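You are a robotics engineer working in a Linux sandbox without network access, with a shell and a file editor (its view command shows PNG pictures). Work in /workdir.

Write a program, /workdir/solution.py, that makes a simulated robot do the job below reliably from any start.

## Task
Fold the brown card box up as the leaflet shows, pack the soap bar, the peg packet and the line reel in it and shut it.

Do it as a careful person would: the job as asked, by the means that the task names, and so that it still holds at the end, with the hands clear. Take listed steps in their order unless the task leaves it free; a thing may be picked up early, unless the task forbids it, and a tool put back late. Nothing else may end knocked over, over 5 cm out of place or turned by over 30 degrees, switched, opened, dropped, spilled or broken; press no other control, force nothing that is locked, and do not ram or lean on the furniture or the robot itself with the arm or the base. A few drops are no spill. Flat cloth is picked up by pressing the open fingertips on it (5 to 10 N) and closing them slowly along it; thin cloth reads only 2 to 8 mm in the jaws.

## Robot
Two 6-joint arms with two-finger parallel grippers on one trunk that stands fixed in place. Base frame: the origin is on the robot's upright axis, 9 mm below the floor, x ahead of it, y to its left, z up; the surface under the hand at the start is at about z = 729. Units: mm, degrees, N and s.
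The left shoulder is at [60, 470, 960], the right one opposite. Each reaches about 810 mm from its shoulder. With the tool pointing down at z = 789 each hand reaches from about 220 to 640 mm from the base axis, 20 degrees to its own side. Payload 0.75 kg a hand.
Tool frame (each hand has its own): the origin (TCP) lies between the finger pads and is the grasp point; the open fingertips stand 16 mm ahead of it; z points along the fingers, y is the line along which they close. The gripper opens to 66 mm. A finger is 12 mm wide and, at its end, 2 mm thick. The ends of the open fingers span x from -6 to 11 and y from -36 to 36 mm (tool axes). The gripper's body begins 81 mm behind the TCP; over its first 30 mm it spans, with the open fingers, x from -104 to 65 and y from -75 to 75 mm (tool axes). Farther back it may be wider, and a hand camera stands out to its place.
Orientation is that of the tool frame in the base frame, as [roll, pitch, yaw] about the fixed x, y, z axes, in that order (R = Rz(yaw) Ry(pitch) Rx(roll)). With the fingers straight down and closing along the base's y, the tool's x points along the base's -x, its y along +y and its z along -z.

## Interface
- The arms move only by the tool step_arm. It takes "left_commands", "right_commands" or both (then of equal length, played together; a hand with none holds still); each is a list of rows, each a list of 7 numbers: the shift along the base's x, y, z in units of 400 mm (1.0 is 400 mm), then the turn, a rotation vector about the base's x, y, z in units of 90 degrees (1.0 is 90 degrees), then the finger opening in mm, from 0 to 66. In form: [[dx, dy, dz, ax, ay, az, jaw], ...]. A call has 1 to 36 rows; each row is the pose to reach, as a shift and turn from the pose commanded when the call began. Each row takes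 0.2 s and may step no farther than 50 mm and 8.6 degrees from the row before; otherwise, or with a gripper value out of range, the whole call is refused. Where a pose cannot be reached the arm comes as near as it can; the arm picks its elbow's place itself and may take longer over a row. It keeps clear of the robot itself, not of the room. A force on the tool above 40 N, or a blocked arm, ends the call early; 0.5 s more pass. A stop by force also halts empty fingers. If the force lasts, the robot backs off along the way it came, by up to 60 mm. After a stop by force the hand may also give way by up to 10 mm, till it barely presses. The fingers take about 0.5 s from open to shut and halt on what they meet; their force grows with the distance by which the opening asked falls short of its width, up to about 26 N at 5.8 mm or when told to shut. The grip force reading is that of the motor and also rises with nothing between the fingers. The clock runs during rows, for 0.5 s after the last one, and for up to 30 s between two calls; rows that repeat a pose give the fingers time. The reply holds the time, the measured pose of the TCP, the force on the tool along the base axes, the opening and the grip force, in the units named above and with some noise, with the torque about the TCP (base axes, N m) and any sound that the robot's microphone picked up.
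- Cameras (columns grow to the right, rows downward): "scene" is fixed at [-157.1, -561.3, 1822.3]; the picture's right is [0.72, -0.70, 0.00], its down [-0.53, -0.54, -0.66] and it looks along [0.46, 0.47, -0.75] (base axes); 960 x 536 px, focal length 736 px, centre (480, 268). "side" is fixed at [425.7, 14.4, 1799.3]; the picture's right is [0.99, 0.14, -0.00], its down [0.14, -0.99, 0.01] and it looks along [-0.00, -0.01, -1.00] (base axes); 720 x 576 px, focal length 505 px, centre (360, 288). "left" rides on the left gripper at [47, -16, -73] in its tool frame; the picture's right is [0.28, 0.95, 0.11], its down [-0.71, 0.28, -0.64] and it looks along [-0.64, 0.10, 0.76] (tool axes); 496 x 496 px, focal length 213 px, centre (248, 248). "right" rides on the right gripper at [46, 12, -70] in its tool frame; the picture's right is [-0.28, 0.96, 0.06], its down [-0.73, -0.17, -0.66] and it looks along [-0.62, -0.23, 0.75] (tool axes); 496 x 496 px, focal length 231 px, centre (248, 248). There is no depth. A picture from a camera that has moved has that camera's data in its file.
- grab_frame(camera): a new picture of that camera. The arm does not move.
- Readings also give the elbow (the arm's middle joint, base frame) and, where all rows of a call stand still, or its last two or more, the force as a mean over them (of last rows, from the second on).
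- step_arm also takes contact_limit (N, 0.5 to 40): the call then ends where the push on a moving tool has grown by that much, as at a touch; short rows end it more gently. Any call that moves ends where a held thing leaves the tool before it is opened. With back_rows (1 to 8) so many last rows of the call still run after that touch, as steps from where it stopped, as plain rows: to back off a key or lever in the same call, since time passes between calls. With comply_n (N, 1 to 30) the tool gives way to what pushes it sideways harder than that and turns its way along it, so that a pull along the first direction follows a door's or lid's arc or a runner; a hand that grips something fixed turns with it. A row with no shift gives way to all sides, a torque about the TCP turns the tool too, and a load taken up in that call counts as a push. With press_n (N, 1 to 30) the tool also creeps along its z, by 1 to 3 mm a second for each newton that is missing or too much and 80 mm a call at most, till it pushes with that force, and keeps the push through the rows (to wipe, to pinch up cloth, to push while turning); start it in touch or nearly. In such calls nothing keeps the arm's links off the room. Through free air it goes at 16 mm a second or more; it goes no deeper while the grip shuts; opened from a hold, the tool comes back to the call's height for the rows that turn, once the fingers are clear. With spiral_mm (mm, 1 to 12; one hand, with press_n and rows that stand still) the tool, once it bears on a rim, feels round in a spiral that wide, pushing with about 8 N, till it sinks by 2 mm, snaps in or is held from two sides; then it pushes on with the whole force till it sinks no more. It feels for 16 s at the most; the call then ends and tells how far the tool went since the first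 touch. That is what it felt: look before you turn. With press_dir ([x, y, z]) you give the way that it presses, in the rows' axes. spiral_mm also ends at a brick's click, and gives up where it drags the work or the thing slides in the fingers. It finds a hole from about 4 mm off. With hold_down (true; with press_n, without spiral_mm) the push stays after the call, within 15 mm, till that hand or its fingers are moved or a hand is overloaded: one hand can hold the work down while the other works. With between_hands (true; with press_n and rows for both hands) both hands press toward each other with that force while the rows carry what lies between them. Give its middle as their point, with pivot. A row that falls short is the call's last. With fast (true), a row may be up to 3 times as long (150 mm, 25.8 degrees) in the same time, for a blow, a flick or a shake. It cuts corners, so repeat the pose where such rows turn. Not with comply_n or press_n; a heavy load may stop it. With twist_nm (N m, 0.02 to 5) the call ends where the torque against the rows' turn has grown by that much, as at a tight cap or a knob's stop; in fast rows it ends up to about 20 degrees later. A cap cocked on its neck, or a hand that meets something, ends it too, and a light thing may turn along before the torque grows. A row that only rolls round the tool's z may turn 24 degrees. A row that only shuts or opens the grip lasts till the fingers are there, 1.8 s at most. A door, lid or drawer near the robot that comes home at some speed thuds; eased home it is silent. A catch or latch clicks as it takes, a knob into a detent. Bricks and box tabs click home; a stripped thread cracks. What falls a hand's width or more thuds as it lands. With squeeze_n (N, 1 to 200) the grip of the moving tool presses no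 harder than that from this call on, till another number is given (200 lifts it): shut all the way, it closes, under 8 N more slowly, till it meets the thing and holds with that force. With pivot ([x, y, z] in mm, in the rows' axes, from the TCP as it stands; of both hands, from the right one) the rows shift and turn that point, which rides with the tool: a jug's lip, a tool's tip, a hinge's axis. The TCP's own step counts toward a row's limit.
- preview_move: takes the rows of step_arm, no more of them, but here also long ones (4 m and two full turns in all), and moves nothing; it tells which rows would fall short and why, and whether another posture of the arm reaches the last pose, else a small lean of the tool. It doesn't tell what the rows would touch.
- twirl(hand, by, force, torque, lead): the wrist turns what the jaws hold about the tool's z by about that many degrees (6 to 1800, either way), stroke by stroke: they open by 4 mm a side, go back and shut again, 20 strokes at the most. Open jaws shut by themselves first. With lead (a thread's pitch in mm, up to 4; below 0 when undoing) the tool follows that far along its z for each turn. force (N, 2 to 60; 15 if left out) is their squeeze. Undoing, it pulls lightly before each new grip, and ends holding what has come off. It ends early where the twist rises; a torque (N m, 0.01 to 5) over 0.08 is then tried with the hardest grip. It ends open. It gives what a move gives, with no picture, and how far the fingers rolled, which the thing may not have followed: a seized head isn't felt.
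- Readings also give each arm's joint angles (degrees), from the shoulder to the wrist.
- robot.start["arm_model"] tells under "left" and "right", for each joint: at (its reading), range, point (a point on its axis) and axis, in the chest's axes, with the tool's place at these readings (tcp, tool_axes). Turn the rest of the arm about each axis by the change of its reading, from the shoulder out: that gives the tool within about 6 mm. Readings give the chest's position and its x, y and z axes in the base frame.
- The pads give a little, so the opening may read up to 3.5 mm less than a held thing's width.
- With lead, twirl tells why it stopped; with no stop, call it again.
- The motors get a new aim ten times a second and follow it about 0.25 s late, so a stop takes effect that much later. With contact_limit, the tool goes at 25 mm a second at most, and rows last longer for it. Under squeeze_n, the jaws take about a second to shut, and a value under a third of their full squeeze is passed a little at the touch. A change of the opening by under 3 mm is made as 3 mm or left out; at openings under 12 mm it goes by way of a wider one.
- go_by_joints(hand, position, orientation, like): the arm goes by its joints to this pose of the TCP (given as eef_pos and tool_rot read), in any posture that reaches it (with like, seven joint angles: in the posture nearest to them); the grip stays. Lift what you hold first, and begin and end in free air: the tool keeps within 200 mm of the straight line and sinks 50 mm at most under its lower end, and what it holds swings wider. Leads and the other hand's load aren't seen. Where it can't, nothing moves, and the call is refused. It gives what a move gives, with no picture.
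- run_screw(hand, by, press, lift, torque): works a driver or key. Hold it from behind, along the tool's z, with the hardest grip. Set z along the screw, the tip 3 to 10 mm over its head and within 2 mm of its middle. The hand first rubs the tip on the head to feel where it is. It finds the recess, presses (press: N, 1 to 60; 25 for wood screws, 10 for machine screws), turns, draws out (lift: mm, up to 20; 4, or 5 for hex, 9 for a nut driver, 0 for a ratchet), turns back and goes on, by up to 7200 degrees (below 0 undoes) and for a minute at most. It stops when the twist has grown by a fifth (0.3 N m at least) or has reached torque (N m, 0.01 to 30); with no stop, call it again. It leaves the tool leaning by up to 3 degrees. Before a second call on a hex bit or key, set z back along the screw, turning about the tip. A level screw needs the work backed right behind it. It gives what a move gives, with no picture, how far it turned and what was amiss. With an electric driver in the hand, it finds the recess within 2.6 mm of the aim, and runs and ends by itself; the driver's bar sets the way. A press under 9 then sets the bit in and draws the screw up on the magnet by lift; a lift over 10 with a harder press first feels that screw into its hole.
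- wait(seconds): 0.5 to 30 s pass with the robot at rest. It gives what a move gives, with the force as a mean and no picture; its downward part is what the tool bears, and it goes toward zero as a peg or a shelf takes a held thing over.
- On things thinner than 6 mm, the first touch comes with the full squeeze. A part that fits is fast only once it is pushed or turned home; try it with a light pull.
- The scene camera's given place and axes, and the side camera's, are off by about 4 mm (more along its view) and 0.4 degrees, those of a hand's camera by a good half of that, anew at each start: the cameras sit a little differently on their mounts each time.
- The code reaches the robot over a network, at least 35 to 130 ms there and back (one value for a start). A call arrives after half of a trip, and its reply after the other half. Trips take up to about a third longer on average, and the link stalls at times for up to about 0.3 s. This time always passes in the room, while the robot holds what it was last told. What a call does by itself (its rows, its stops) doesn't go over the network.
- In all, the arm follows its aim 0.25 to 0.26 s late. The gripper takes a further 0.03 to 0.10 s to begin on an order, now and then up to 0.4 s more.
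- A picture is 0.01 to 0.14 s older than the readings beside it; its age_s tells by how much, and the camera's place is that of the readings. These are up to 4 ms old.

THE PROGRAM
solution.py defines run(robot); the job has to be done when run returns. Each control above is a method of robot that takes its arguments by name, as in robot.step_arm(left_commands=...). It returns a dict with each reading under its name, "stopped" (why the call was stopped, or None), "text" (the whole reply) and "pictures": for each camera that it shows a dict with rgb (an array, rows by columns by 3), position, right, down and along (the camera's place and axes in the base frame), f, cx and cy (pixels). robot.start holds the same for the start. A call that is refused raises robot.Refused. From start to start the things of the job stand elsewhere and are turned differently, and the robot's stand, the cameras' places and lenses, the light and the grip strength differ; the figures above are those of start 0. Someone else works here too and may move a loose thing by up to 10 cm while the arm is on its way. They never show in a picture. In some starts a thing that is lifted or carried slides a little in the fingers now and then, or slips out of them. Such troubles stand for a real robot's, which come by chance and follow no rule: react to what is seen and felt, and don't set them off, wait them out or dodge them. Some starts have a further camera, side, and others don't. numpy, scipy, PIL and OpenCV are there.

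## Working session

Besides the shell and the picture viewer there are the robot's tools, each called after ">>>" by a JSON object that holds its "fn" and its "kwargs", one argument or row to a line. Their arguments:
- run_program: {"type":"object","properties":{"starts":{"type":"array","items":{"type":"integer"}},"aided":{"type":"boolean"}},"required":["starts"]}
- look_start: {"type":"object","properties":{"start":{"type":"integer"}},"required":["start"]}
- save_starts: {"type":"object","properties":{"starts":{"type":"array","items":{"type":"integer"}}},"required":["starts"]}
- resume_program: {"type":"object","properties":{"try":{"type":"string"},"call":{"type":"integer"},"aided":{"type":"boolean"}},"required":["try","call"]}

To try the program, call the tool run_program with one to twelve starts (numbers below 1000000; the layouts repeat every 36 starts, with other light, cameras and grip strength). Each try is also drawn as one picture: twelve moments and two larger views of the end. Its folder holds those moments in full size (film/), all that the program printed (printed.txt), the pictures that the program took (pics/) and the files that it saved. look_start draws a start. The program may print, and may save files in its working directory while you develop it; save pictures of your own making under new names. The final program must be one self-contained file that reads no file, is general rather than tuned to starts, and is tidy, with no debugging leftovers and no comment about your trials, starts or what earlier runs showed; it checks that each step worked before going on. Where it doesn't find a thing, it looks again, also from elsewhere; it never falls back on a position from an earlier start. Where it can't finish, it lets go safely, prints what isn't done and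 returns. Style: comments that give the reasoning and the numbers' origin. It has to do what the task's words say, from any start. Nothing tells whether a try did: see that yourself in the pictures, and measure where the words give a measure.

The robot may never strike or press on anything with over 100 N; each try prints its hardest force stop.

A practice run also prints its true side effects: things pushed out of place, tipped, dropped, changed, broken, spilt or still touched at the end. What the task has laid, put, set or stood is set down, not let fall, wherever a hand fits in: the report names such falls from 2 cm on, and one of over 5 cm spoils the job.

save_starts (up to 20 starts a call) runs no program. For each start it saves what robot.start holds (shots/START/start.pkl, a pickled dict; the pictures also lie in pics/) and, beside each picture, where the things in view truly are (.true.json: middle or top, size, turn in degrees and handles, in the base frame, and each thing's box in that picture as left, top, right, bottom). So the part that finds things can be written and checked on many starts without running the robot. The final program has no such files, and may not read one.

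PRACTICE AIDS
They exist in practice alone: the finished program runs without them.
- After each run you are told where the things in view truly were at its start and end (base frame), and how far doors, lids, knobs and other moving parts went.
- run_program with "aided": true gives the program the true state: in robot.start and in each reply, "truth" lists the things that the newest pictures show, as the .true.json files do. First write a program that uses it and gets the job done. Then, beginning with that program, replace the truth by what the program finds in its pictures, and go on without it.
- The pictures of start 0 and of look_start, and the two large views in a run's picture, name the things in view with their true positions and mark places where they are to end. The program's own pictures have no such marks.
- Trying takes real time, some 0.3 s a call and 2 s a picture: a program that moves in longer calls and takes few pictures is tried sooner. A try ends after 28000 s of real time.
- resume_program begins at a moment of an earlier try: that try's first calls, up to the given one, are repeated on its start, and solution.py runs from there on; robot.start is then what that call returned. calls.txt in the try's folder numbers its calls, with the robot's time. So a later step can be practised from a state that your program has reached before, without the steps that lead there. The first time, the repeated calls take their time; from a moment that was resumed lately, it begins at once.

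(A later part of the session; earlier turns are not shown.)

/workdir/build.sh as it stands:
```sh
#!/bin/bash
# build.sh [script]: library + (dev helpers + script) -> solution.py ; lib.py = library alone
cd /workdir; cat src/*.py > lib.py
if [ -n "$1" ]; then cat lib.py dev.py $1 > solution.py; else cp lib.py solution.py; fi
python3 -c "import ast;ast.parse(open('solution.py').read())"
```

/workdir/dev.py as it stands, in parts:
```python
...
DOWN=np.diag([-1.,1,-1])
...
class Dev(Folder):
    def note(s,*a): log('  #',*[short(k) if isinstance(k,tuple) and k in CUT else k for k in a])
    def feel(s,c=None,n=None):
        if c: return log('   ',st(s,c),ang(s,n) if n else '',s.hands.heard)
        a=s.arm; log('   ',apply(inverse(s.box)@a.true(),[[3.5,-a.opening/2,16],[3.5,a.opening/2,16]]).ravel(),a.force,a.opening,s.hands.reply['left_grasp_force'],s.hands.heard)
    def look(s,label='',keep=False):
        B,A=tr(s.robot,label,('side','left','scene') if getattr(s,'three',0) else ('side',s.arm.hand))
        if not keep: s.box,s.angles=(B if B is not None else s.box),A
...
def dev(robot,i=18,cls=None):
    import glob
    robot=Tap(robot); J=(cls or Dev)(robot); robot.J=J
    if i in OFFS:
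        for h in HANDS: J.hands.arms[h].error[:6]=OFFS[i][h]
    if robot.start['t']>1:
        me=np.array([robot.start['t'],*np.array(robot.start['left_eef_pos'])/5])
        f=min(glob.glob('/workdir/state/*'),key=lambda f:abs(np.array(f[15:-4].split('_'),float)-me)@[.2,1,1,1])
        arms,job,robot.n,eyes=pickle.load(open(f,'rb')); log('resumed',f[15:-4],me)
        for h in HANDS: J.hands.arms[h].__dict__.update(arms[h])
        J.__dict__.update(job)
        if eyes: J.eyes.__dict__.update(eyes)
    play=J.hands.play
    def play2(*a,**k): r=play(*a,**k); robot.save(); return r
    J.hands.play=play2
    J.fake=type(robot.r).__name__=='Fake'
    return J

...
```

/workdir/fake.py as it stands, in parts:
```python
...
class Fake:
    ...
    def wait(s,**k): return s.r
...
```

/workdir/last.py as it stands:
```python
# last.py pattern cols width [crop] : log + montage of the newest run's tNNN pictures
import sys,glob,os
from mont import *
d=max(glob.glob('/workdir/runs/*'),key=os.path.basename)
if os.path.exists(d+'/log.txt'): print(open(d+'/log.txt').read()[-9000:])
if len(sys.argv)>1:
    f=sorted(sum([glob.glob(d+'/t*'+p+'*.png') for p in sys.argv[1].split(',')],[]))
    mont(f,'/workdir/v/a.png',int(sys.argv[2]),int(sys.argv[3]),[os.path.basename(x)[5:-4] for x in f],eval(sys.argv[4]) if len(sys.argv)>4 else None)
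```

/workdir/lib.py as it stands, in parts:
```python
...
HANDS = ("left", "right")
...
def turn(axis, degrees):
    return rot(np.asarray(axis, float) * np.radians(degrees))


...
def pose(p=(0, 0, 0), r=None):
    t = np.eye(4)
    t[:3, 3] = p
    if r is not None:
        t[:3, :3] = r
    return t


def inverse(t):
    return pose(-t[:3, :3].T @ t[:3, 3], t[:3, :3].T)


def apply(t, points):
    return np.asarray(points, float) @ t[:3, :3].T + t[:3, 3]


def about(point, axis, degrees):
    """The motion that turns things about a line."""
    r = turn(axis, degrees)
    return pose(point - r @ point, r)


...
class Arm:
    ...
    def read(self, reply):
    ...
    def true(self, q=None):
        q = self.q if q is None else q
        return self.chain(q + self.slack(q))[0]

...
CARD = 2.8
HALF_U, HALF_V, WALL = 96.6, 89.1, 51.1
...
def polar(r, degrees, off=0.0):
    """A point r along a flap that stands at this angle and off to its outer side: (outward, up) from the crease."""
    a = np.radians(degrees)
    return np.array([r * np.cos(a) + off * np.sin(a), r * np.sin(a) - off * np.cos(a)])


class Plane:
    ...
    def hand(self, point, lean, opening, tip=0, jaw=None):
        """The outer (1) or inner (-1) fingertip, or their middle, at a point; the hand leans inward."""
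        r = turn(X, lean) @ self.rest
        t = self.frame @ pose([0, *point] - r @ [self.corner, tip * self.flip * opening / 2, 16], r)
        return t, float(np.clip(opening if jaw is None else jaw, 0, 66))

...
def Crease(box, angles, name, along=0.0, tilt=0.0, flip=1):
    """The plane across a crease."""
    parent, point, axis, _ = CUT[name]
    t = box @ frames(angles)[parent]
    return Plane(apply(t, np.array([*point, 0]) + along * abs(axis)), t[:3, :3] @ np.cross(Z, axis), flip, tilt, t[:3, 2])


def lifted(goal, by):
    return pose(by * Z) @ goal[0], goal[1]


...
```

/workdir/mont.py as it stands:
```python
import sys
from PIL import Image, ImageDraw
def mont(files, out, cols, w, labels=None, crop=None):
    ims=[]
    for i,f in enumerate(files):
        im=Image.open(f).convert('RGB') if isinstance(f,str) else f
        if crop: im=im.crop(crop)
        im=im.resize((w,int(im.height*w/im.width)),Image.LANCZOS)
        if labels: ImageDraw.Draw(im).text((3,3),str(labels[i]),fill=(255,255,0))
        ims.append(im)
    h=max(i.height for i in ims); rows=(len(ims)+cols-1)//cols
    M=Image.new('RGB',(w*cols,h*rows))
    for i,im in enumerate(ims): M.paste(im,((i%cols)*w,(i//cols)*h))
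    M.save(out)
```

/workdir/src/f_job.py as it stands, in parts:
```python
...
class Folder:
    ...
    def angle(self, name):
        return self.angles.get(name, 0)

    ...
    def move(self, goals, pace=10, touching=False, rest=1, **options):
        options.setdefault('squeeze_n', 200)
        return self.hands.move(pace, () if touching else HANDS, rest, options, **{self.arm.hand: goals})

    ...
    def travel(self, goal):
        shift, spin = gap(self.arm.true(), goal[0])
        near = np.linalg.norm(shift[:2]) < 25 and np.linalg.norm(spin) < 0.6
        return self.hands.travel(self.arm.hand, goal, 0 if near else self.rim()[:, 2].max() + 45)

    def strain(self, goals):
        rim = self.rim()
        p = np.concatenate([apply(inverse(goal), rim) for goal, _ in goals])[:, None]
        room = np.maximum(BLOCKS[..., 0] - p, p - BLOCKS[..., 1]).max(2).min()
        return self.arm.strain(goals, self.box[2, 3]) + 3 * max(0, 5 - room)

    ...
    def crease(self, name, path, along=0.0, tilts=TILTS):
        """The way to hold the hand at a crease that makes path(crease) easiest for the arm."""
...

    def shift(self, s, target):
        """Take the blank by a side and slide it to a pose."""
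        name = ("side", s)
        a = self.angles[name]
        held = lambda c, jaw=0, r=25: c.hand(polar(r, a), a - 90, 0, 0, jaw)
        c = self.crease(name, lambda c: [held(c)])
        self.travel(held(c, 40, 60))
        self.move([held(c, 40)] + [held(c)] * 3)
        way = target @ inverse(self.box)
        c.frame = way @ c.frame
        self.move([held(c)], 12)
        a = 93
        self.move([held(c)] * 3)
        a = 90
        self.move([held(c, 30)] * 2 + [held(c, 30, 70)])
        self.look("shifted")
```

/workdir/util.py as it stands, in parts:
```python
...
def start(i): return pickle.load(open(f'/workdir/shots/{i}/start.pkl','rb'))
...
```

View /workdir/v/a.png

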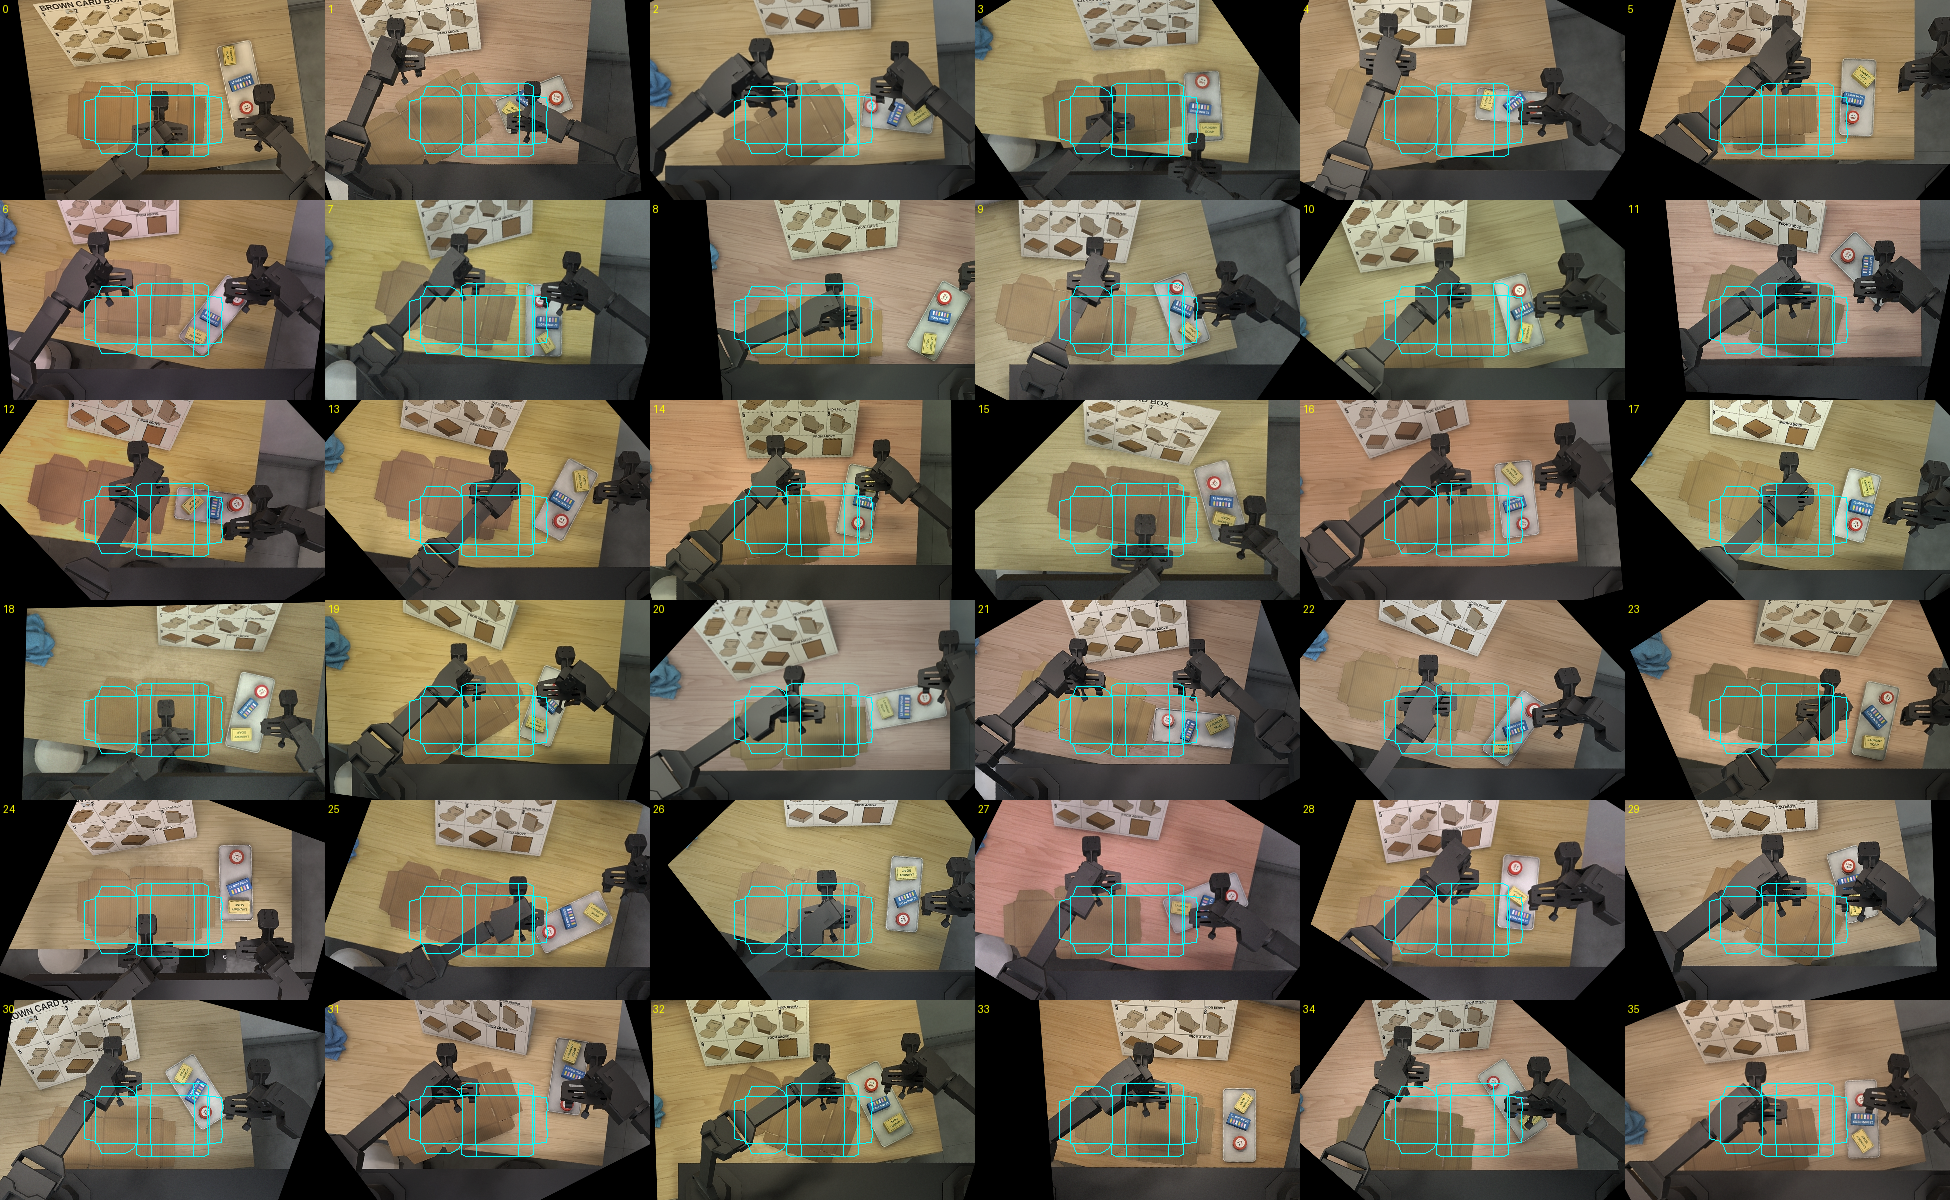

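```bash
cd /workdir; cat > an9.py <<'E'
import json,glob,numpy as np
for i in range(36):
    T={}
    for f in glob.glob(f'shots/{i}/pics/*.true.json'):
        for t in json.load(open(f))['things']: T[t['name']]=t
    s=f"{i:2d} "
    for tr in [T[k] for k in T if 'tray' in k]:
        a=np.radians(tr['yaw']); R=np.array([[np.cos(a),-np.sin(a)],[np.sin(a),np.cos(a)]])
        C=np.array([[sx*tr['size'][0]/2,sy*tr['size'][1]/2] for sx in (-1,1) for sy in (-1,1)])@R.T+tr['centre'][:2]
        k=C[:,1].argsort()[::-1]; s+=f"{C[k[0],0]:.0f},{C[k[0],1]:.0f} {C[k[1],0]:.0f},{C[k[1],1]:.0f} |"
    for n in ('soap bar','peg packet','line reel'):
        if n not in T: continue
        p=np.array(T[n]['centre'][:2]); s+=f" {p[0]:.0f},{p[1]:.0f} L{np.linalg.norm(p-[60,470]):.0f} R{np.linalg.norm(p-[60,-470]):.0f} |"
    print(s)
E
python3 an9.py
```

```text
 0 659,-117 364,-180 | 622,-166 L849 R639 | 516,-214 L822 R523 | 418,-233 L789 R429 |
 1 444,70 310,16 | 397,-5 L582 R574 | 440,-62 L654 R558 | 451,-174 L753 R490 |
 2 342,-90 474,-104 | 384,-318 L852 R358 | 389,-229 L773 R408 | 419,-133 L702 R492 |
 3  334,-188 L713 R393 | 416,-150 L715 R479 | 524,-160 L782 R558 |
 4 376,53 503,44 | 451,3 L609 R614 | 443,-103 L689 R530 | 423,-172 L738 R470 |
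 5 306,-99 609,-115 | 533,-193 L814 R548 | 443,-153 L731 R497 | 372,-148 L692 R448 |
 6 305,36 225,-63 | 306,-36 L563 R499 | 376,-93 L646 R492 | 452,-196 L773 R478 |
 7 514,-41 226,-42 | 277,-121 L630 R411 | 358,-128 L668 R454 | 444,-98 L686 R535 |
 8 260,-271 197,-384 | 267,-359 L854 R235 | 373,-401 L926 R321 | 447,-418 L969 R390 |
 9 517,45 247,-53 | 320,-102 L628 R451 | 413,-70 L645 R533 | 499,-48 L679 R609 |
10 521,-21 236,-103 | 315,-147 L668 R412 | 402,-138 L698 R477 | 480,-122 L726 R545 |
11 616,-63 719,-166 | 515,-292 L888 R489 | 575,-214 L856 R575 | 617,-136 L823 R649 |
12 374,58 499,42 | 430,-14 L609 R587 | 413,-103 L673 R509 | 427,-182 L748 R467 |
13 344,-74 281,-194 | 521,-264 L867 R505 | 444,-188 L762 R476 | 362,-182 L719 R417 |
14 318,7 595,-47 | 522,-130 L757 R574 | 440,-106 L690 R526 | 354,-82 L625 R487 |
15 576,-120 286,-203 | 376,-239 L776 R391 | 447,-229 L799 R456 | 520,-199 L812 R534 |
16 589,-21 295,-57 | 548,-92 L744 R617 | 429,-101 L680 R522 | 351,-133 L670 R445 |
17  505,-212 L814 R514 | 421,-188 L751 R458 | 354,-164 L699 R424 |
18 274,-146 569,-214 | 319,-212 L730 R366 | 422,-238 L795 R430 | 489,-291 L874 R465 |
19 307,-16 588,-124 | 351,-88 L629 R480 | 431,-137 L711 R499 | 487,-174 L773 R520 |
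20 472,-108 333,-132 | 419,-189 L750 R456 | 423,-266 L821 R416 | 456,-345 L906 R415 |
21 289,39 421,25 | 348,-221 L749 R381 | 328,-105 L634 R453 | 366,-26 L583 R539 |
22 250,27 178,-75 | 258,-55 L561 R460 | 331,-106 L637 R454 | 402,-176 L731 R451 |
23 238,-152 532,-215 | 284,-236 L741 R324 | 383,-242 L782 R395 | 461,-289 L858 R440 |
24 667,-123 367,-129 | 424,-202 L764 R452 | 503,-203 L806 R517 | 620,-193 L868 R625 |
25 365,-68 237,-128 | 397,-327 L865 R366 | 381,-220 L761 R407 | 323,-142 L666 R420 |
26 332,-184 629,-210 | 555,-265 L886 R536 | 454,-265 L834 R444 | 373,-250 L785 R383 |
27 451,7 316,-45 | 416,-67 L644 R538 | 420,-162 L727 R474 | 463,-263 L836 R453 |
28 340,-37 628,-62 | 458,-112 L705 R535 | 378,-117 L668 R475 | 569,-103 L766 R628 |
29 624,-54 349,-143 | 423,-172 L738 R470 | 511,-148 L765 R554 | 572,-142 L798 R608 |
30 565,91 637,-25 | 551,16 L669 R691 | 484,-32 L657 R610 | 400,-69 L637 R526 |
31  634,-231 L906 R622 | 547,-236 L858 R540 | 430,-212 L776 R451 |
32 549,-28 614,-155 | 358,-221 L753 R388 | 431,-158 L729 R485 | 509,-129 L749 R564 |
33 208,-236 498,-236 | 439,-317 L874 R409 | 366,-296 L825 R352 | 280,-301 L802 R277 |
34 550,41 624,-68 | 375,-169 L712 R436 | 439,-115 L697 R519 | 522,-23 L676 R643 |
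35 532,-129 221,-145 | 292,-200 L709 R356 | 377,-201 L742 R416 | 454,-196 L774 R480 |
```

```bash
cd /workdir; cat >> src/f_job.py <<'E'

    def back_wall(self, target):
        """Tip the whole box over its back crease while the table holds the lid; then slide it to a pose."""
        hinge = apply(self.box, [0, HALF_V, 0])

        def held(way, tipped, jaw=0, back=0):
            s, flip, tilt = way
            c = Crease(self.box, self.angles, ("side", s), 10, tilt, flip)
            t = c.hand([0, 25], 0, 0)[0] @ pose(-back * Z)
            return pose(min(tipped / 5, 3) * Z) @ about(hinge, self.box[:3, 0], -tipped) @ t, jaw

        way = min([(s, flip, -s * tilt) for s in (-1, 1) for flip in (1, -1) for tilt in (25, 35, 45)],
                  key=lambda way: self.arm.strain([held(way, a) for a in range(0, 91, 15)], self.box[2, 3]))
        self.note(way, self.arm.strain([held(way, a) for a in range(0, 91, 15)], self.box[2, 3]), held(way, 0)[0][:3, 2])
        self.travel(held(way, 0, 40, 50))
        self.move([held(way, 0, 40)] + [held(way, 0)] * 3 + [held(way, a) for a in np.linspace(0, 93, 20)], 20, True)
        self.robot.wait(seconds=8)
        self.look("tipped", keep=True)
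        slide = target @ inverse(self.box)
        there = lambda *a: (slide @ held(way, 0, *a)[0], held(way, 0, *a)[1])
        self.move([held(way, a) for a in np.linspace(90, 0, 14)] + [there(0)], 15)
        self.move([there(30)] * 2 + [there(30, 60)], 15)
        self.look("back")

    def shut(self):
        begin = self.angle("back")

        def at(c, angle, back=0):
            point = polar(200, angle, CARD) if angle < 90 else [0, WALL] + polar(150, angle, CARD / 2)
            return c.hand(point + [back, 0], np.interp(angle, [30, 90, 150], [-45, -20, 0]), 0)

        c = self.crease("back", lambda c: [at(c, begin - 10, 45)] + [at(c, a) for a in (90, 135, 180)])
        self.travel(at(c, begin - 10, 45))
        self.move(at(c, begin - 8))
        for a in (60, 90, 110, 125, 135, 145, 155, 162, 168, 174, 180):
            self.move([at(c, k) for k in np.linspace(begin, a, 5)[1:]], 12, True)
            begin = a
            self.feel(c)
            self.look(f"lid{a}", keep=True)
        for force in (4, 10):
            self.arm.push = -force * Z
            self.move([at(c, 180)] * 8, 12, True)
            self.feel(c)
            self.look("pressed", keep=True)
        self.arm.push = 0 * Z
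        self.move(lifted(at(c, 180), 100))
        self.robot.wait(seconds=3)
        self.look("free")
E
cat > x/h6.py <<'E'
def main(robot):
    J=dev(robot); J.look('begin')
    if J.fake:
        J.box=pose([383,181,720]); J.angles={('side',1):90,('side',-1):90,'front':90,'top':90,'inner':90,'back':30,**{('ear',s,e):85 for s in (1,-1) for e in (1,-1)}}; J.look=lambda *a,**k:0
    J.back_wall(pose([320,30,J.box[2,3]]))
    if J.fake: J.box=pose([320,30,720])
    J.travel((pose([330,330,950],DOWN),0))
    J.arm=J.hands.right
    for c,yaw,w,slot in (((319,-212),91,51,(-42,35)),((422,-238),138,39,(42,-25)),((489,-291),90,55,(-42,-42))):
        g=lambda p,yaw,jaw,up=0:(pose([p[0],p[1],p[2]+up],turn(Z,yaw)@DOWN),jaw)
        p=[*c,744]
        J.travel(g(p,yaw,66,50)); J.move([g(p,yaw,66,12)]); J.move([g(p,yaw,66)]); J.move([g(p,yaw,0)]*4+[g(p,yaw,0,80)],squeeze_n=12); J.feel()
        p=apply(J.box,[*slot,24])
        J.move([g(p,90,0,80)],25,squeeze_n=12); J.move([g(p,90,0)],squeeze_n=12); J.move([g(p,90,w+6)]*3+[g(p,90,w+6,80)])
    J.travel((pose([300,-250,900],DOWN),66))
    J.arm=J.hands.left; J.look('packed')
    J.three=1
    J.shut()
E
./build.sh x/h6.py; python3 fake.py 18; cat /tmp/fk/log.txt | cut -c1-120 | head
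```

```text
18 ok 1 6
0 begin [391.9  46.  720. ] yaw -3.8 tilt 0 
  # (1, 1, -25) 290.0739190947247 [ 0.  -0.4 -0.9]
FAILED the left arm does not reach [480. 303. 807.] [  -3.   67.   89.   94.  108. -157.]
```

```bash
cd /workdir; sed -i 's/(s, flip, -s \* tilt) for s in/(s, flip, s * tilt) for s in/' src/f_job.py; ./build.sh x/h6.py; python3 fake.py 18; cat /tmp/fk/log.txt | cut -c1-120 | head -8;  tail -2 /tmp/fk/log.txt
```

```text
18 ok 2 11
0 begin [391.9  46.  720. ] yaw -3.8 tilt 0 
  # (-1, 1, -45) 0 [ 0.   0.7 -0.7]
FAILED the left arm does not reach [223.  35. 762.] [ 74.  67.  30. -13. 118. 160.]
  # (-1, 1, -45) 0 [ 0.   0.7 -0.7]
FAILED the left arm does not reach [223.  35. 762.] [ 74.  67.  30. -13. 118. 160.]
```

```bash
cd /workdir; python3 - <<'E'
s=open('src/f_job.py').read()
s=s.replace("def back_wall(self, target):","def back_wall(self):")
s=s.replace("""        slide = target @ inverse(self.box)
        there = lambda *a: (slide @ held(way, 0, *a)[0], held(way, 0, *a)[1])
        self.move([held(way, a) for a in np.linspace(90, 0, 14)] + [there(0)], 15)
        self.move([there(30)] * 2 + [there(30, 60)], 15)
""","""        self.move([held(way, a) for a in np.linspace(90, 0, 14)] + [held(way, 0, 30)] * 2 + [held(way, 0, 30, 60)], 15)
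""")
open('src/f_job.py','w').write(s)
s=open('x/h6.py').read()
s=s.replace("J.back_wall(pose([320,30,J.box[2,3]]))","J.back_wall(); J.shift(-1,pose([320,10,J.box[2,3]]))").replace("320,30,720","320,10,720")
open('x/h6.py','w').write(s)
E
./build.sh x/h6.py; python3 fake.py 18; cat /tmp/fk/log.txt | cut -c1-120 | head -8;  tail -2 /tmp/fk/log.txt
```

```text
18 ok 47 140
0 begin [391.9  46.  720. ] yaw -3.8 tilt 0 
  # (-1, 1, -45) 0 [ 0.   0.7 -0.7]
  # crease s- 0.3 (0, 1)
    [  -1.  -225.6   88.    -1.  -225.6   88. ] [ 0.3 -0.4 -1.1] 0.0 0.1 
    [ 104.5 -250.4   88.   104.5 -250.4   88. ] [ 0.3 -0.4 -1.1] 0.0 0.1 
    [ 168.9 -304.6   88.   168.9 -304.6   88. ] [ 0.3 -0.4 -1.1] 0.0 0.1 
  # crease back 4.1 (-10, 1)
    in 102.5,171.8 out 102.5,171.8 (59.2) F [ 1.1 -0.5  0. ] o 0.0 g 0.1  
    in -147.5,46.1 out -147.5,46.1 (162.6) F [ 1.1 -0.5  0. ] o 0.0 g 0.1  
    in -143.6,36.6 out -143.6,36.6 (165.7) F [ 1.1 -0.5  0. ] o 0.0 g 0.1  
```

>>> {"fn": "resume_program", "kwargs": {
  "try": "081_start18",
  "call": 675,
  "aided": true
}}

```text
start 18: the program ran to its end; ended at 1268 s after 22 calls; force stops 0; side effects: gift soap is still touched; picture: runs/082_start18/film.png
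truly, at the start (base frame, mm): brown card box middle [392.0, 46.0, 720.0], turned -4.0 degrees; soap bar middle [319.0, -212.0, 734.0], turned 91.0 degrees; brown card box inside top [392.0, 48.0, 721.0], turned -4.0 degrees; peg packet middle [422.0, -238.0, 734.0], turned -42.0 degrees; line reel middle [489.0, -291.0, 734.0], turned 123.0 degrees; small white tray middle [406.0, -248.0, 725.0], turned -103.0 degrees; brown card box inner wall middle [381.0, -126.0, 720.0], turned to -0.0 degrees (shut 90.0, open 0.0); brown card box left side middle [270.0, 54.0, 720.0], turned to 0.0 degrees (shut 90.0, open 0.0); brown card box wall top middle [382.0, -97.0, 720.0], turned to -0.0 degrees (shut 90.0, open 0.0); brown card box back wall middle [399.0, 161.0, 720.0], turned to -0.0 degrees (shut 90.0, open 0.0); brown card box left back ear middle [278.0, 168.0, 720.0], turned to 0.0 degrees (shut 90.0, open 0.0); brown card box front wall middle [384.0, -69.0, 720.0], turned to -0.0 degrees (shut 90.0, open 0.0); brown card box left front ear middle [263.0, -61.0, 720.0], turned to -0.0 degrees (shut 90.0, open 0.0); brown card box right side middle [514.0, 38.0, 720.0], turned to 0.0 degrees (shut 90.0, open 0.0); brown card box right front ear middle [506.0, -77.0, 720.0], turned to -0.0 degrees (shut 90.0, open 0.0); brown card box right back ear middle [521.0, 152.0, 720.0], turned to 0.0 degrees (shut 90.0, open 0.0)
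truly, at the end (base frame, mm): brown card box middle [347.0, 102.0, 720.0], turned 2.0 degrees; soap bar middle [318.0, -213.0, 813.0], turned 91.0 degrees; brown card box inside top [347.0, 104.0, 721.0], turned 2.0 degrees; peg packet middle [422.0, -238.0, 734.0], turned -42.0 degrees; line reel middle [489.0, -291.0, 734.0], turned 123.0 degrees; brown card box lid flap middle [337.0, 362.0, 857.0], turned to 94.5 degrees (shut 90.0, open 0.0); small white tray middle [406.0, -248.0, 725.0], turned -103.0 degrees; brown card box lid middle [339.0, 304.0, 794.0], turned to -0.9 degrees (shut 90.0, open 0.0); brown card box left lid wing middle [246.0, 293.0, 813.0], turned to 86.1 degrees (shut 90.0, open 0.0); brown card box right lid wing middle [432.0, 300.0, 813.0], turned to 86.5 degrees (shut 90.0, open 0.0); brown card box wall top middle [350.0, 16.0, 771.0], turned to 94.9 degrees (shut 90.0, open 0.0); brown card box front wall middle [350.0, 13.0, 745.0], turned to 89.5 degrees (shut 90.0, open 0.0); brown card box back wall middle [342.0, 213.0, 734.0], turned to 34.0 degrees (shut 90.0, open 0.0); brown card box inner wall middle [350.0, 20.0, 745.0], turned to 84.3 degrees (shut 90.0, open 0.0); brown card box left back ear middle [276.0, 187.0, 745.0], turned to 86.3 degrees (shut 90.0, open 0.0); brown card box right back ear middle [411.0, 193.0, 745.0], turned to 85.2 degrees (shut 90.0, open 0.0)
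truly, parts that move: brown card box inner wall turns from 90 (shut) to 0 (open) degrees: -0 at the start, -0 to 97.6 on the way, 84.3 at the end; brown card box left side turns from 90 (shut) to 0 (open) degrees: 0 at the start, 0 to 91.4 on the way, 90.5 at the end; brown card box wall top turns from 90 (shut) to 0 (open) degrees: -0 at the start, -0 to 94.9 on the way, 94.9 at the end; brown card box back wall turns from 90 (shut) to 0 (open) degrees: -0 at the start, -0.3 to 85.6 on the way, 34 at the end; brown card box left back ear turns from 90 (shut) to 0 (open) degrees: 0 at the start, 0 to 89.4 on the way, 86.3 at the end; brown card box front wall turns from 90 (shut) to 0 (open) degrees: -0 at the start, -0 to 89.5 on the way, 89.5 at the end; brown card box left front ear turns from 90 (shut) to 0 (open) degrees: -0 at the start, -0 to -0 on the way, -0 at the end; brown card box right side turns from 90 (shut) to 0 (open) degrees: 0 at the start, 0 to 91.5 on the way, 89.7 at the end
MOVE 1250.3 None ["left hand out of reach, approached as far as the arm can: row 8 (row 8: the arm would meet the robot's body; short by 7.0 mm and 0.0 degrees)"]
MOVE 1251.1 None ["left hand out of reach, approached as far as the arm can: row 1 (row 1: the arm would meet the robot's body; short by 11.0 mm and 1.0 degrees)"]
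MOVE 1252.4 None ["left hand out of reach, approached as far as the arm can: row 1 (row 1: the arm would meet the robot's body; short by 11.0 mm and 1.0 degrees)"]
```

```bash
cd /workdir; python3 last.py scene 6 320 "(300,60,700,400)" | cut -c1-250 | sed -e 's/front=.*inner=[0-9.?]*//; s/e[-+][-+]=[0-9.?]* *//g'; cat $(ls -d runs/* | tail -1)/printed.txt
```

```text
resumed 1212_73_96_148 [1212.3   72.9   96.3  148.3]
674 begin [383.7 180.1 719.9] yaw 4.2 tilt 0 flap=94.5 s-=91.4 w-=86.2 s+=91.5 w+=86.5 
  # (-1, -1, -45) 1.1641234458185288 [-0.1  0.7 -0.7]
679 tipped [373.9 291.9 811.2] yaw 4.5 tilt 88  back=85.6 lid=2.7 flap=94.5? s-=90.5 w-=86.2 s+=89.7 w+=86.5? 
682 back [381.6 180.9 719.6] yaw 4.3 tilt 0  back=34.1 lid=-0.9 flap=94.5? s-=90.5 w-=86.1 s+=89.7 w+=86.5? 
  # crease s- 0.3 (0, -1)
689 shifted [346.6 102.3 719.6] yaw 2.2 tilt 0  back=34.0 lid=-0.9 flap=94.5? s-=90.5 w-=86.1 s+=89.7 w+=86.5? 
    [ -15.3 -318.3   86.6  -66.6 -317.1   86.6] [-0.3 -0.9 -8. ] 51.3 25.4 
FAILED the right arm does not reach [303. 136. 824.] [ 68.  67.   5.   0.  97. -21.]

MOVE 1250.3 None ["left hand out of reach, approached as far as the arm can: row 8 (row 8: the arm would meet the robot's body; short by 7.0 mm and 0.0 degrees)"]
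MOVE 1251.1 None ["left hand out of reach, approached as far as the arm can: row 1 (row 1: the arm would meet the robot's body; short by 11.0 mm and 1.0 degrees)"]
MOVE 1252.4 None ["left hand out of reach, approached as far as the arm can: row 1 (row 1: the arm would meet the robot's body; short by 11.0 mm and 1.0 degrees)"]Traceback (most recent call last):
  File "/workdir/last.py", line 8, in <module>
    mont(f,'/workdir/v/a.png',int(sys.argv[2]),int(sys.argv[3]),[os.path.basename(x)[5:-4] for x in f],eval(sys.argv[4]) if len(sys.argv)>4 else None)
    ~~~~^^^^^^^^^^^^^^^^^^^^^^^^^^^^^^^^^^^^^^^^^^^^^^^^^^^^^^^^^^^^^^^^^^^^^^^^^^^^^^^^^^^^^^^^^^^^^^^^^^^^^^^^^^^^^^^^^^^^^^^^^^^^^^^^^^^^^^^^^^^^^^
  File "/workdir/mont.py", line 11, in mont
    h=max(i.height for i in ims); rows=(len(ims)+cols-1)//cols
ValueError: max() iterable argument is empty
```

View /workdir/v/a.png

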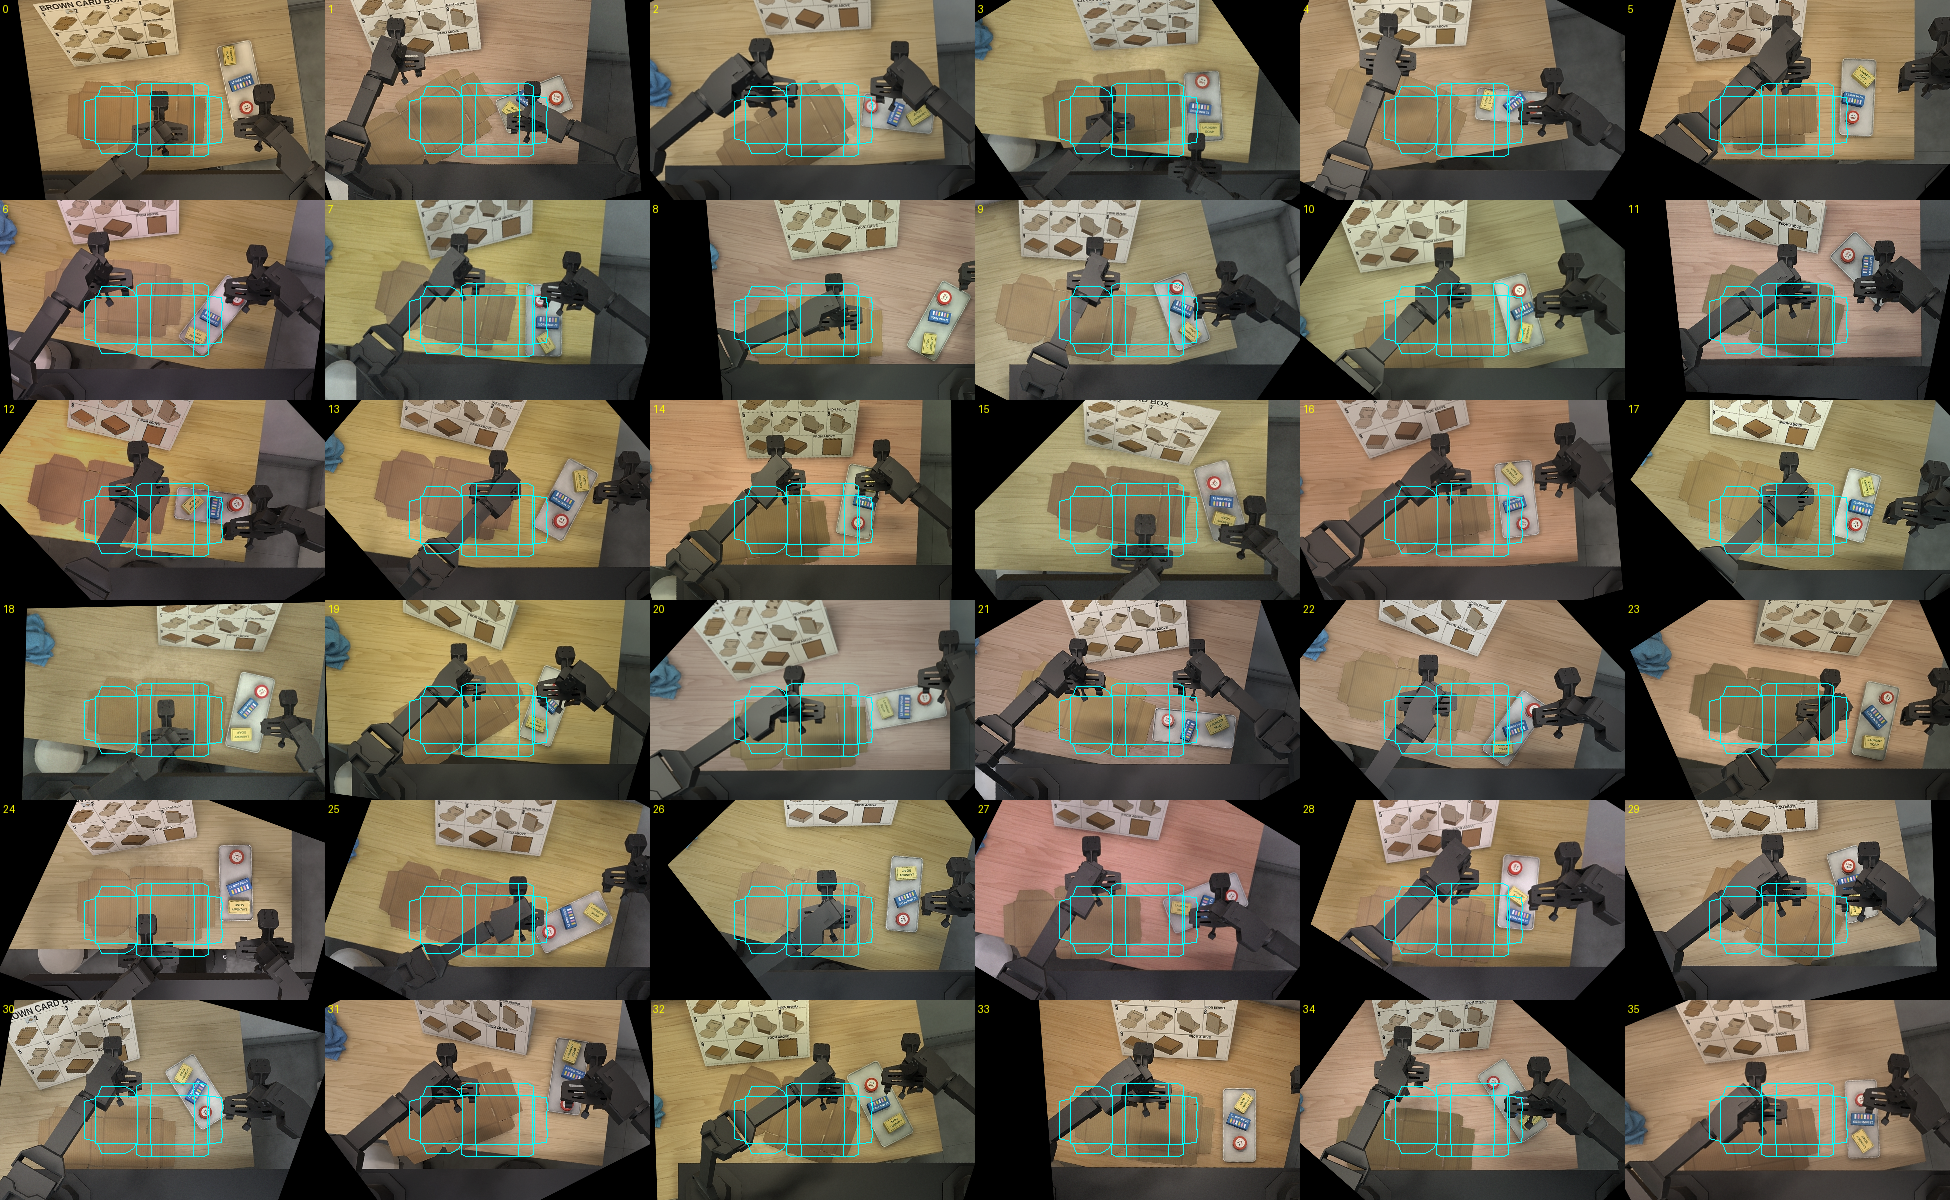

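```bash
cd /workdir; python3 - <<'E'
s=open('src/f_job.py').read()
a=s.index("    def shift(self, s, target):"); b=s.index("    def back_wall")
s=s[:a]+'''    def shift(self, target, sides=(-1, 1), nudge=0):
        """Take the blank by a side and slide it to a pose."""
        slide = target @ inverse(self.box)
        held = lambda c, a, jaw=0, r=25: c.hand(polar(r, a), a - 90, 0, 0, jaw)
        moved = lambda goal: (slide @ goal[0], goal[1])
        ways = [(self.crease(("side", s), lambda c: [held(c, 90), moved(held(c, 90)), moved(held(c, 90, 0, 70))]), self.angle(("side", s))) for s in sides]
        c, stands = min(ways, key=lambda way: way[0].cost)
        self.travel(held(c, stands, 40, 60))
        self.move([held(c, stands, 40)] + [held(c, stands)] * 3 + [moved(held(c, stands))] + [moved(held(c, 90 + nudge))] * 3
                  + [moved(held(c, 90, 30))] * 2 + [moved(held(c, 90, 30, 70))], 12)
        self.look("shifted")

'''+s[b:]
open('src/f_job.py','w').write(s)
s=open('x/h6.py').read()
s=s.replace("J.back_wall(); J.shift(-1,pose([320,10,J.box[2,3]]))","J.shift(pose([320,10,J.box[2,3]]))")
open('x/h6.py','w').write(s)
E
./build.sh x/h6.py; python3 fake.py 18; cat /tmp/fk/log.txt | cut -c1-120 | head -4;  tail -1 /tmp/fk/log.txt
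```

```text
18 ok 41 119
0 begin [391.9  46.  720. ] yaw -3.8 tilt 0 
  # crease s- 55.4 (0, 1)
  # crease s+ 2.5 (-10, -1)
    [  -1.  -225.6   88.    -1.  -225.6   88. ] [ 0.3 -0.4 -1.1] 0.0 0.1 
    in -143.6,36.6 out -143.6,36.6 (165.7) F [ 1.1 -0.5  0. ] o 0.0 g 0.1  
```

>>> {"fn": "resume_program", "kwargs": {
  "try": "082_start18",
  "call": 682,
  "aided": true
}}

```text
start 18: the program ran to its end; ended at 1239 s after 3 calls; force stops 0; side effects: gift box flap is still touched; picture: runs/083_start18/film.png
truly, at the start (base frame, mm): brown card box middle [392.0, 46.0, 720.0], turned -4.0 degrees; soap bar middle [319.0, -212.0, 734.0], turned 91.0 degrees; brown card box inside top [392.0, 48.0, 721.0], turned -4.0 degrees; peg packet middle [422.0, -238.0, 734.0], turned -42.0 degrees; line reel middle [489.0, -291.0, 734.0], turned 123.0 degrees; small white tray middle [406.0, -248.0, 725.0], turned -103.0 degrees; brown card box inner wall middle [381.0, -126.0, 720.0], turned to -0.0 degrees (shut 90.0, open 0.0); brown card box left side middle [270.0, 54.0, 720.0], turned to 0.0 degrees (shut 90.0, open 0.0); brown card box wall top middle [382.0, -97.0, 720.0], turned to -0.0 degrees (shut 90.0, open 0.0); brown card box back wall middle [399.0, 161.0, 720.0], turned to -0.0 degrees (shut 90.0, open 0.0); brown card box left back ear middle [278.0, 168.0, 720.0], turned to 0.0 degrees (shut 90.0, open 0.0); brown card box front wall middle [384.0, -69.0, 720.0], turned to -0.0 degrees (shut 90.0, open 0.0); brown card box left front ear middle [263.0, -61.0, 720.0], turned to -0.0 degrees (shut 90.0, open 0.0); brown card box right side middle [514.0, 38.0, 720.0], turned to 0.0 degrees (shut 90.0, open 0.0); brown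 card box right front ear middle [506.0, -77.0, 720.0], turned to -0.0 degrees (shut 90.0, open 0.0); brown card box right back ear middle [521.0, 152.0, 720.0], turned to 0.0 degrees (shut 90.0, open 0.0)
truly, at the end (base frame, mm): brown card box middle [386.0, 147.0, 744.0], turned 6.0 degrees; soap bar middle [319.0, -212.0, 734.0], turned 91.0 degrees; brown card box inside top [385.0, 149.0, 745.0], turned 6.0 degrees; peg packet middle [422.0, -238.0, 734.0], turned -42.0 degrees; line reel middle [489.0, -291.0, 734.0], turned 123.0 degrees; brown card box right lid wing middle [457.0, 370.0, 773.0], turned to 86.4 degrees (shut 90.0, open 0.0); brown card box lid middle [364.0, 362.0, 753.0], turned to -1.2 degrees (shut 90.0, open 0.0); brown card box lid flap middle [357.0, 437.0, 793.0], turned to 94.7 degrees (shut 90.0, open 0.0); brown card box right back ear middle [444.0, 245.0, 745.0], turned to 84.7 degrees (shut 90.0, open 0.0); brown card box back wall middle [375.0, 257.0, 726.0], turned to 30.4 degrees (shut 90.0, open 0.0); brown card box left lid wing middle [271.0, 352.0, 773.0], turned to 86.1 degrees (shut 90.0, open 0.0); small white tray middle [406.0, -248.0, 725.0], turned -103.0 degrees; brown card box right side middle [481.0, 163.0, 768.0], turned to 89.8 degrees (shut 90.0, open 0.0); brown card box left back ear middle [309.0, 231.0, 744.0], turned to 85.9 degrees (shut 90.0, open 0.0); brown card box left side middle [289.0, 144.0, 768.0], turned to 90.5 degrees (shut 90.0, open 0.0); brown card box wall top middle [392.0, 78.0, 816.0], turned to 94.8 degrees (shut 90.0, open 0.0)
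truly, parts that move: brown card box inner wall turns from 90 (shut) to 0 (open) degrees: -0 at the start, -0 to 84.3 on the way, 84.3 at the end; brown card box left side turns from 90 (shut) to 0 (open) degrees: 0 at the start, 0 to 91.4 on the way, 90.5 at the end; brown card box wall top turns from 90 (shut) to 0 (open) degrees: -0 at the start, -0 to 94.9 on the way, 94.8 at the end; brown card box back wall turns from 90 (shut) to 0 (open) degrees: -0 at the start, -0 to 85.6 on the way, 30.4 at the end; brown card box left back ear turns from 90 (shut) to 0 (open) degrees: 0 at the start, 0 to 89.4 on the way, 85.9 at the end; brown card box front wall turns from 90 (shut) to 0 (open) degrees: -0 at the start, -0 to 89.5 on the way, 89.5 at the end; brown card box left front ear turns from 90 (shut) to 0 (open) degrees: -0 at the start, -0 to -0 on the way, -0 at the end; brown card box right side turns from 90 (shut) to 0 (open) degrees: 0 at the start, 0 to 91.5 on the way, 89.8 at the end
```

```bash
cd /workdir; python3 last.py scene 5 320 "(300,60,700,400)" | cut -c1-250 | sed -e 's/front=.*inner=[0-9.?]*//; s/e[-+][-+]=[0-9.?]* *//g'; cat $(ls -d runs/* | tail -1)/printed.txt
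```

```text
resumed 1224_55_62_162 [1233.2   54.9   61.8  161.6]
678 begin [373.9 291.9 811.2] yaw 4.5 tilt 88  back=85.6 lid=2.7 s-=90.5 w-=86.2 s+=89.7 
  # crease s- 295.6 (-25, -1)
  # crease s+ 180.7 (25, 1)
FAILED the left arm does not reach [417.   4. 851.] [ 57.  58.  25. -13. 109. -37.]
Traceback (most recent call last):
  File "/workdir/last.py", line 8, in <module>
    mont(f,'/workdir/v/a.png',int(sys.argv[2]),int(sys.argv[3]),[os.path.basename(x)[5:-4] for x in f],eval(sys.argv[4]) if len(sys.argv)>4 else None)
    ~~~~^^^^^^^^^^^^^^^^^^^^^^^^^^^^^^^^^^^^^^^^^^^^^^^^^^^^^^^^^^^^^^^^^^^^^^^^^^^^^^^^^^^^^^^^^^^^^^^^^^^^^^^^^^^^^^^^^^^^^^^^^^^^^^^^^^^^^^^^^^^^^^
  File "/workdir/mont.py", line 11, in mont
    h=max(i.height for i in ims); rows=(len(ims)+cols-1)//cols
ValueError: max() iterable argument is empty
```

```bash
cd /workdir; tail -24 runs/082_start18/calls.txt | cut -c1-120; cat last.py
```

```text
674 1210.1 s grab_frame
675 1212.3 s step_arm
676 1212.3 s grab_frame
677 1212.6 s grab_frame
678 1218.1 s step_arm
679 1224.3 s step_arm
680 1232.8 s wait
681 1232.9 s grab_frame
682 1233.2 s grab_frame
683 1240.9 s step_arm
684 1241.0 s grab_frame
685 1241.2 s grab_frame
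686 1245.4 s step_arm
687 1248.2 s step_arm
688 1250.3 s step_arm
689 1251.1 s step_arm
690 1252.4 s step_arm
691 1252.5 s grab_frame
692 1252.7 s grab_frame
693 1257.7 s step_arm
694 1262.2 s step_arm
695 1263.8 s step_arm
696 1265.0 s step_arm
697 1268.4 s step_arm
# last.py pattern cols width [crop] : log + montage of the newest run's tNNN pictures
import sys,glob,os
from mont import *
d=max(glob.glob('/workdir/runs/*'),key=os.path.basename)
if os.path.exists(d+'/log.txt'): print(open(d+'/log.txt').read()[-9000:])
if len(sys.argv)>1:
    f=sorted(sum([glob.glob(d+'/t*'+p+'*.png') for p in sys.argv[1].split(',')],[]))
    mont(f,'/workdir/v/a.png',int(sys.argv[2]),int(sys.argv[3]),[os.path.basename(x)[5:-4] for x in f],eval(sys.argv[4]) if len(sys.argv)>4 else None)
```

```bash
cd /workdir; python3 - <<'E'
s=open('dev.py').read()
s=s.replace("""        for h in HANDS: J.hands.arms[h].__dict__.update(arms[h])
""","""        for g in sorted(glob.glob('/workdir/runs/*/calls.txt'))[::-1]:
            k=[int(l.split()[0]) for l in open(g) if l.split()[1:4]==[f"{robot.start['t']:.1f}",'s','step_arm'] and abs(int(l.split()[0])-robot.n)<6]
            if k: robot.n=k[0]; break
        for h in HANDS: J.hands.arms[h].__dict__.update(arms[h])
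""")
open('dev.py','w').write(s)
E
./build.sh x/h6.py
```

```text
(no output)
```

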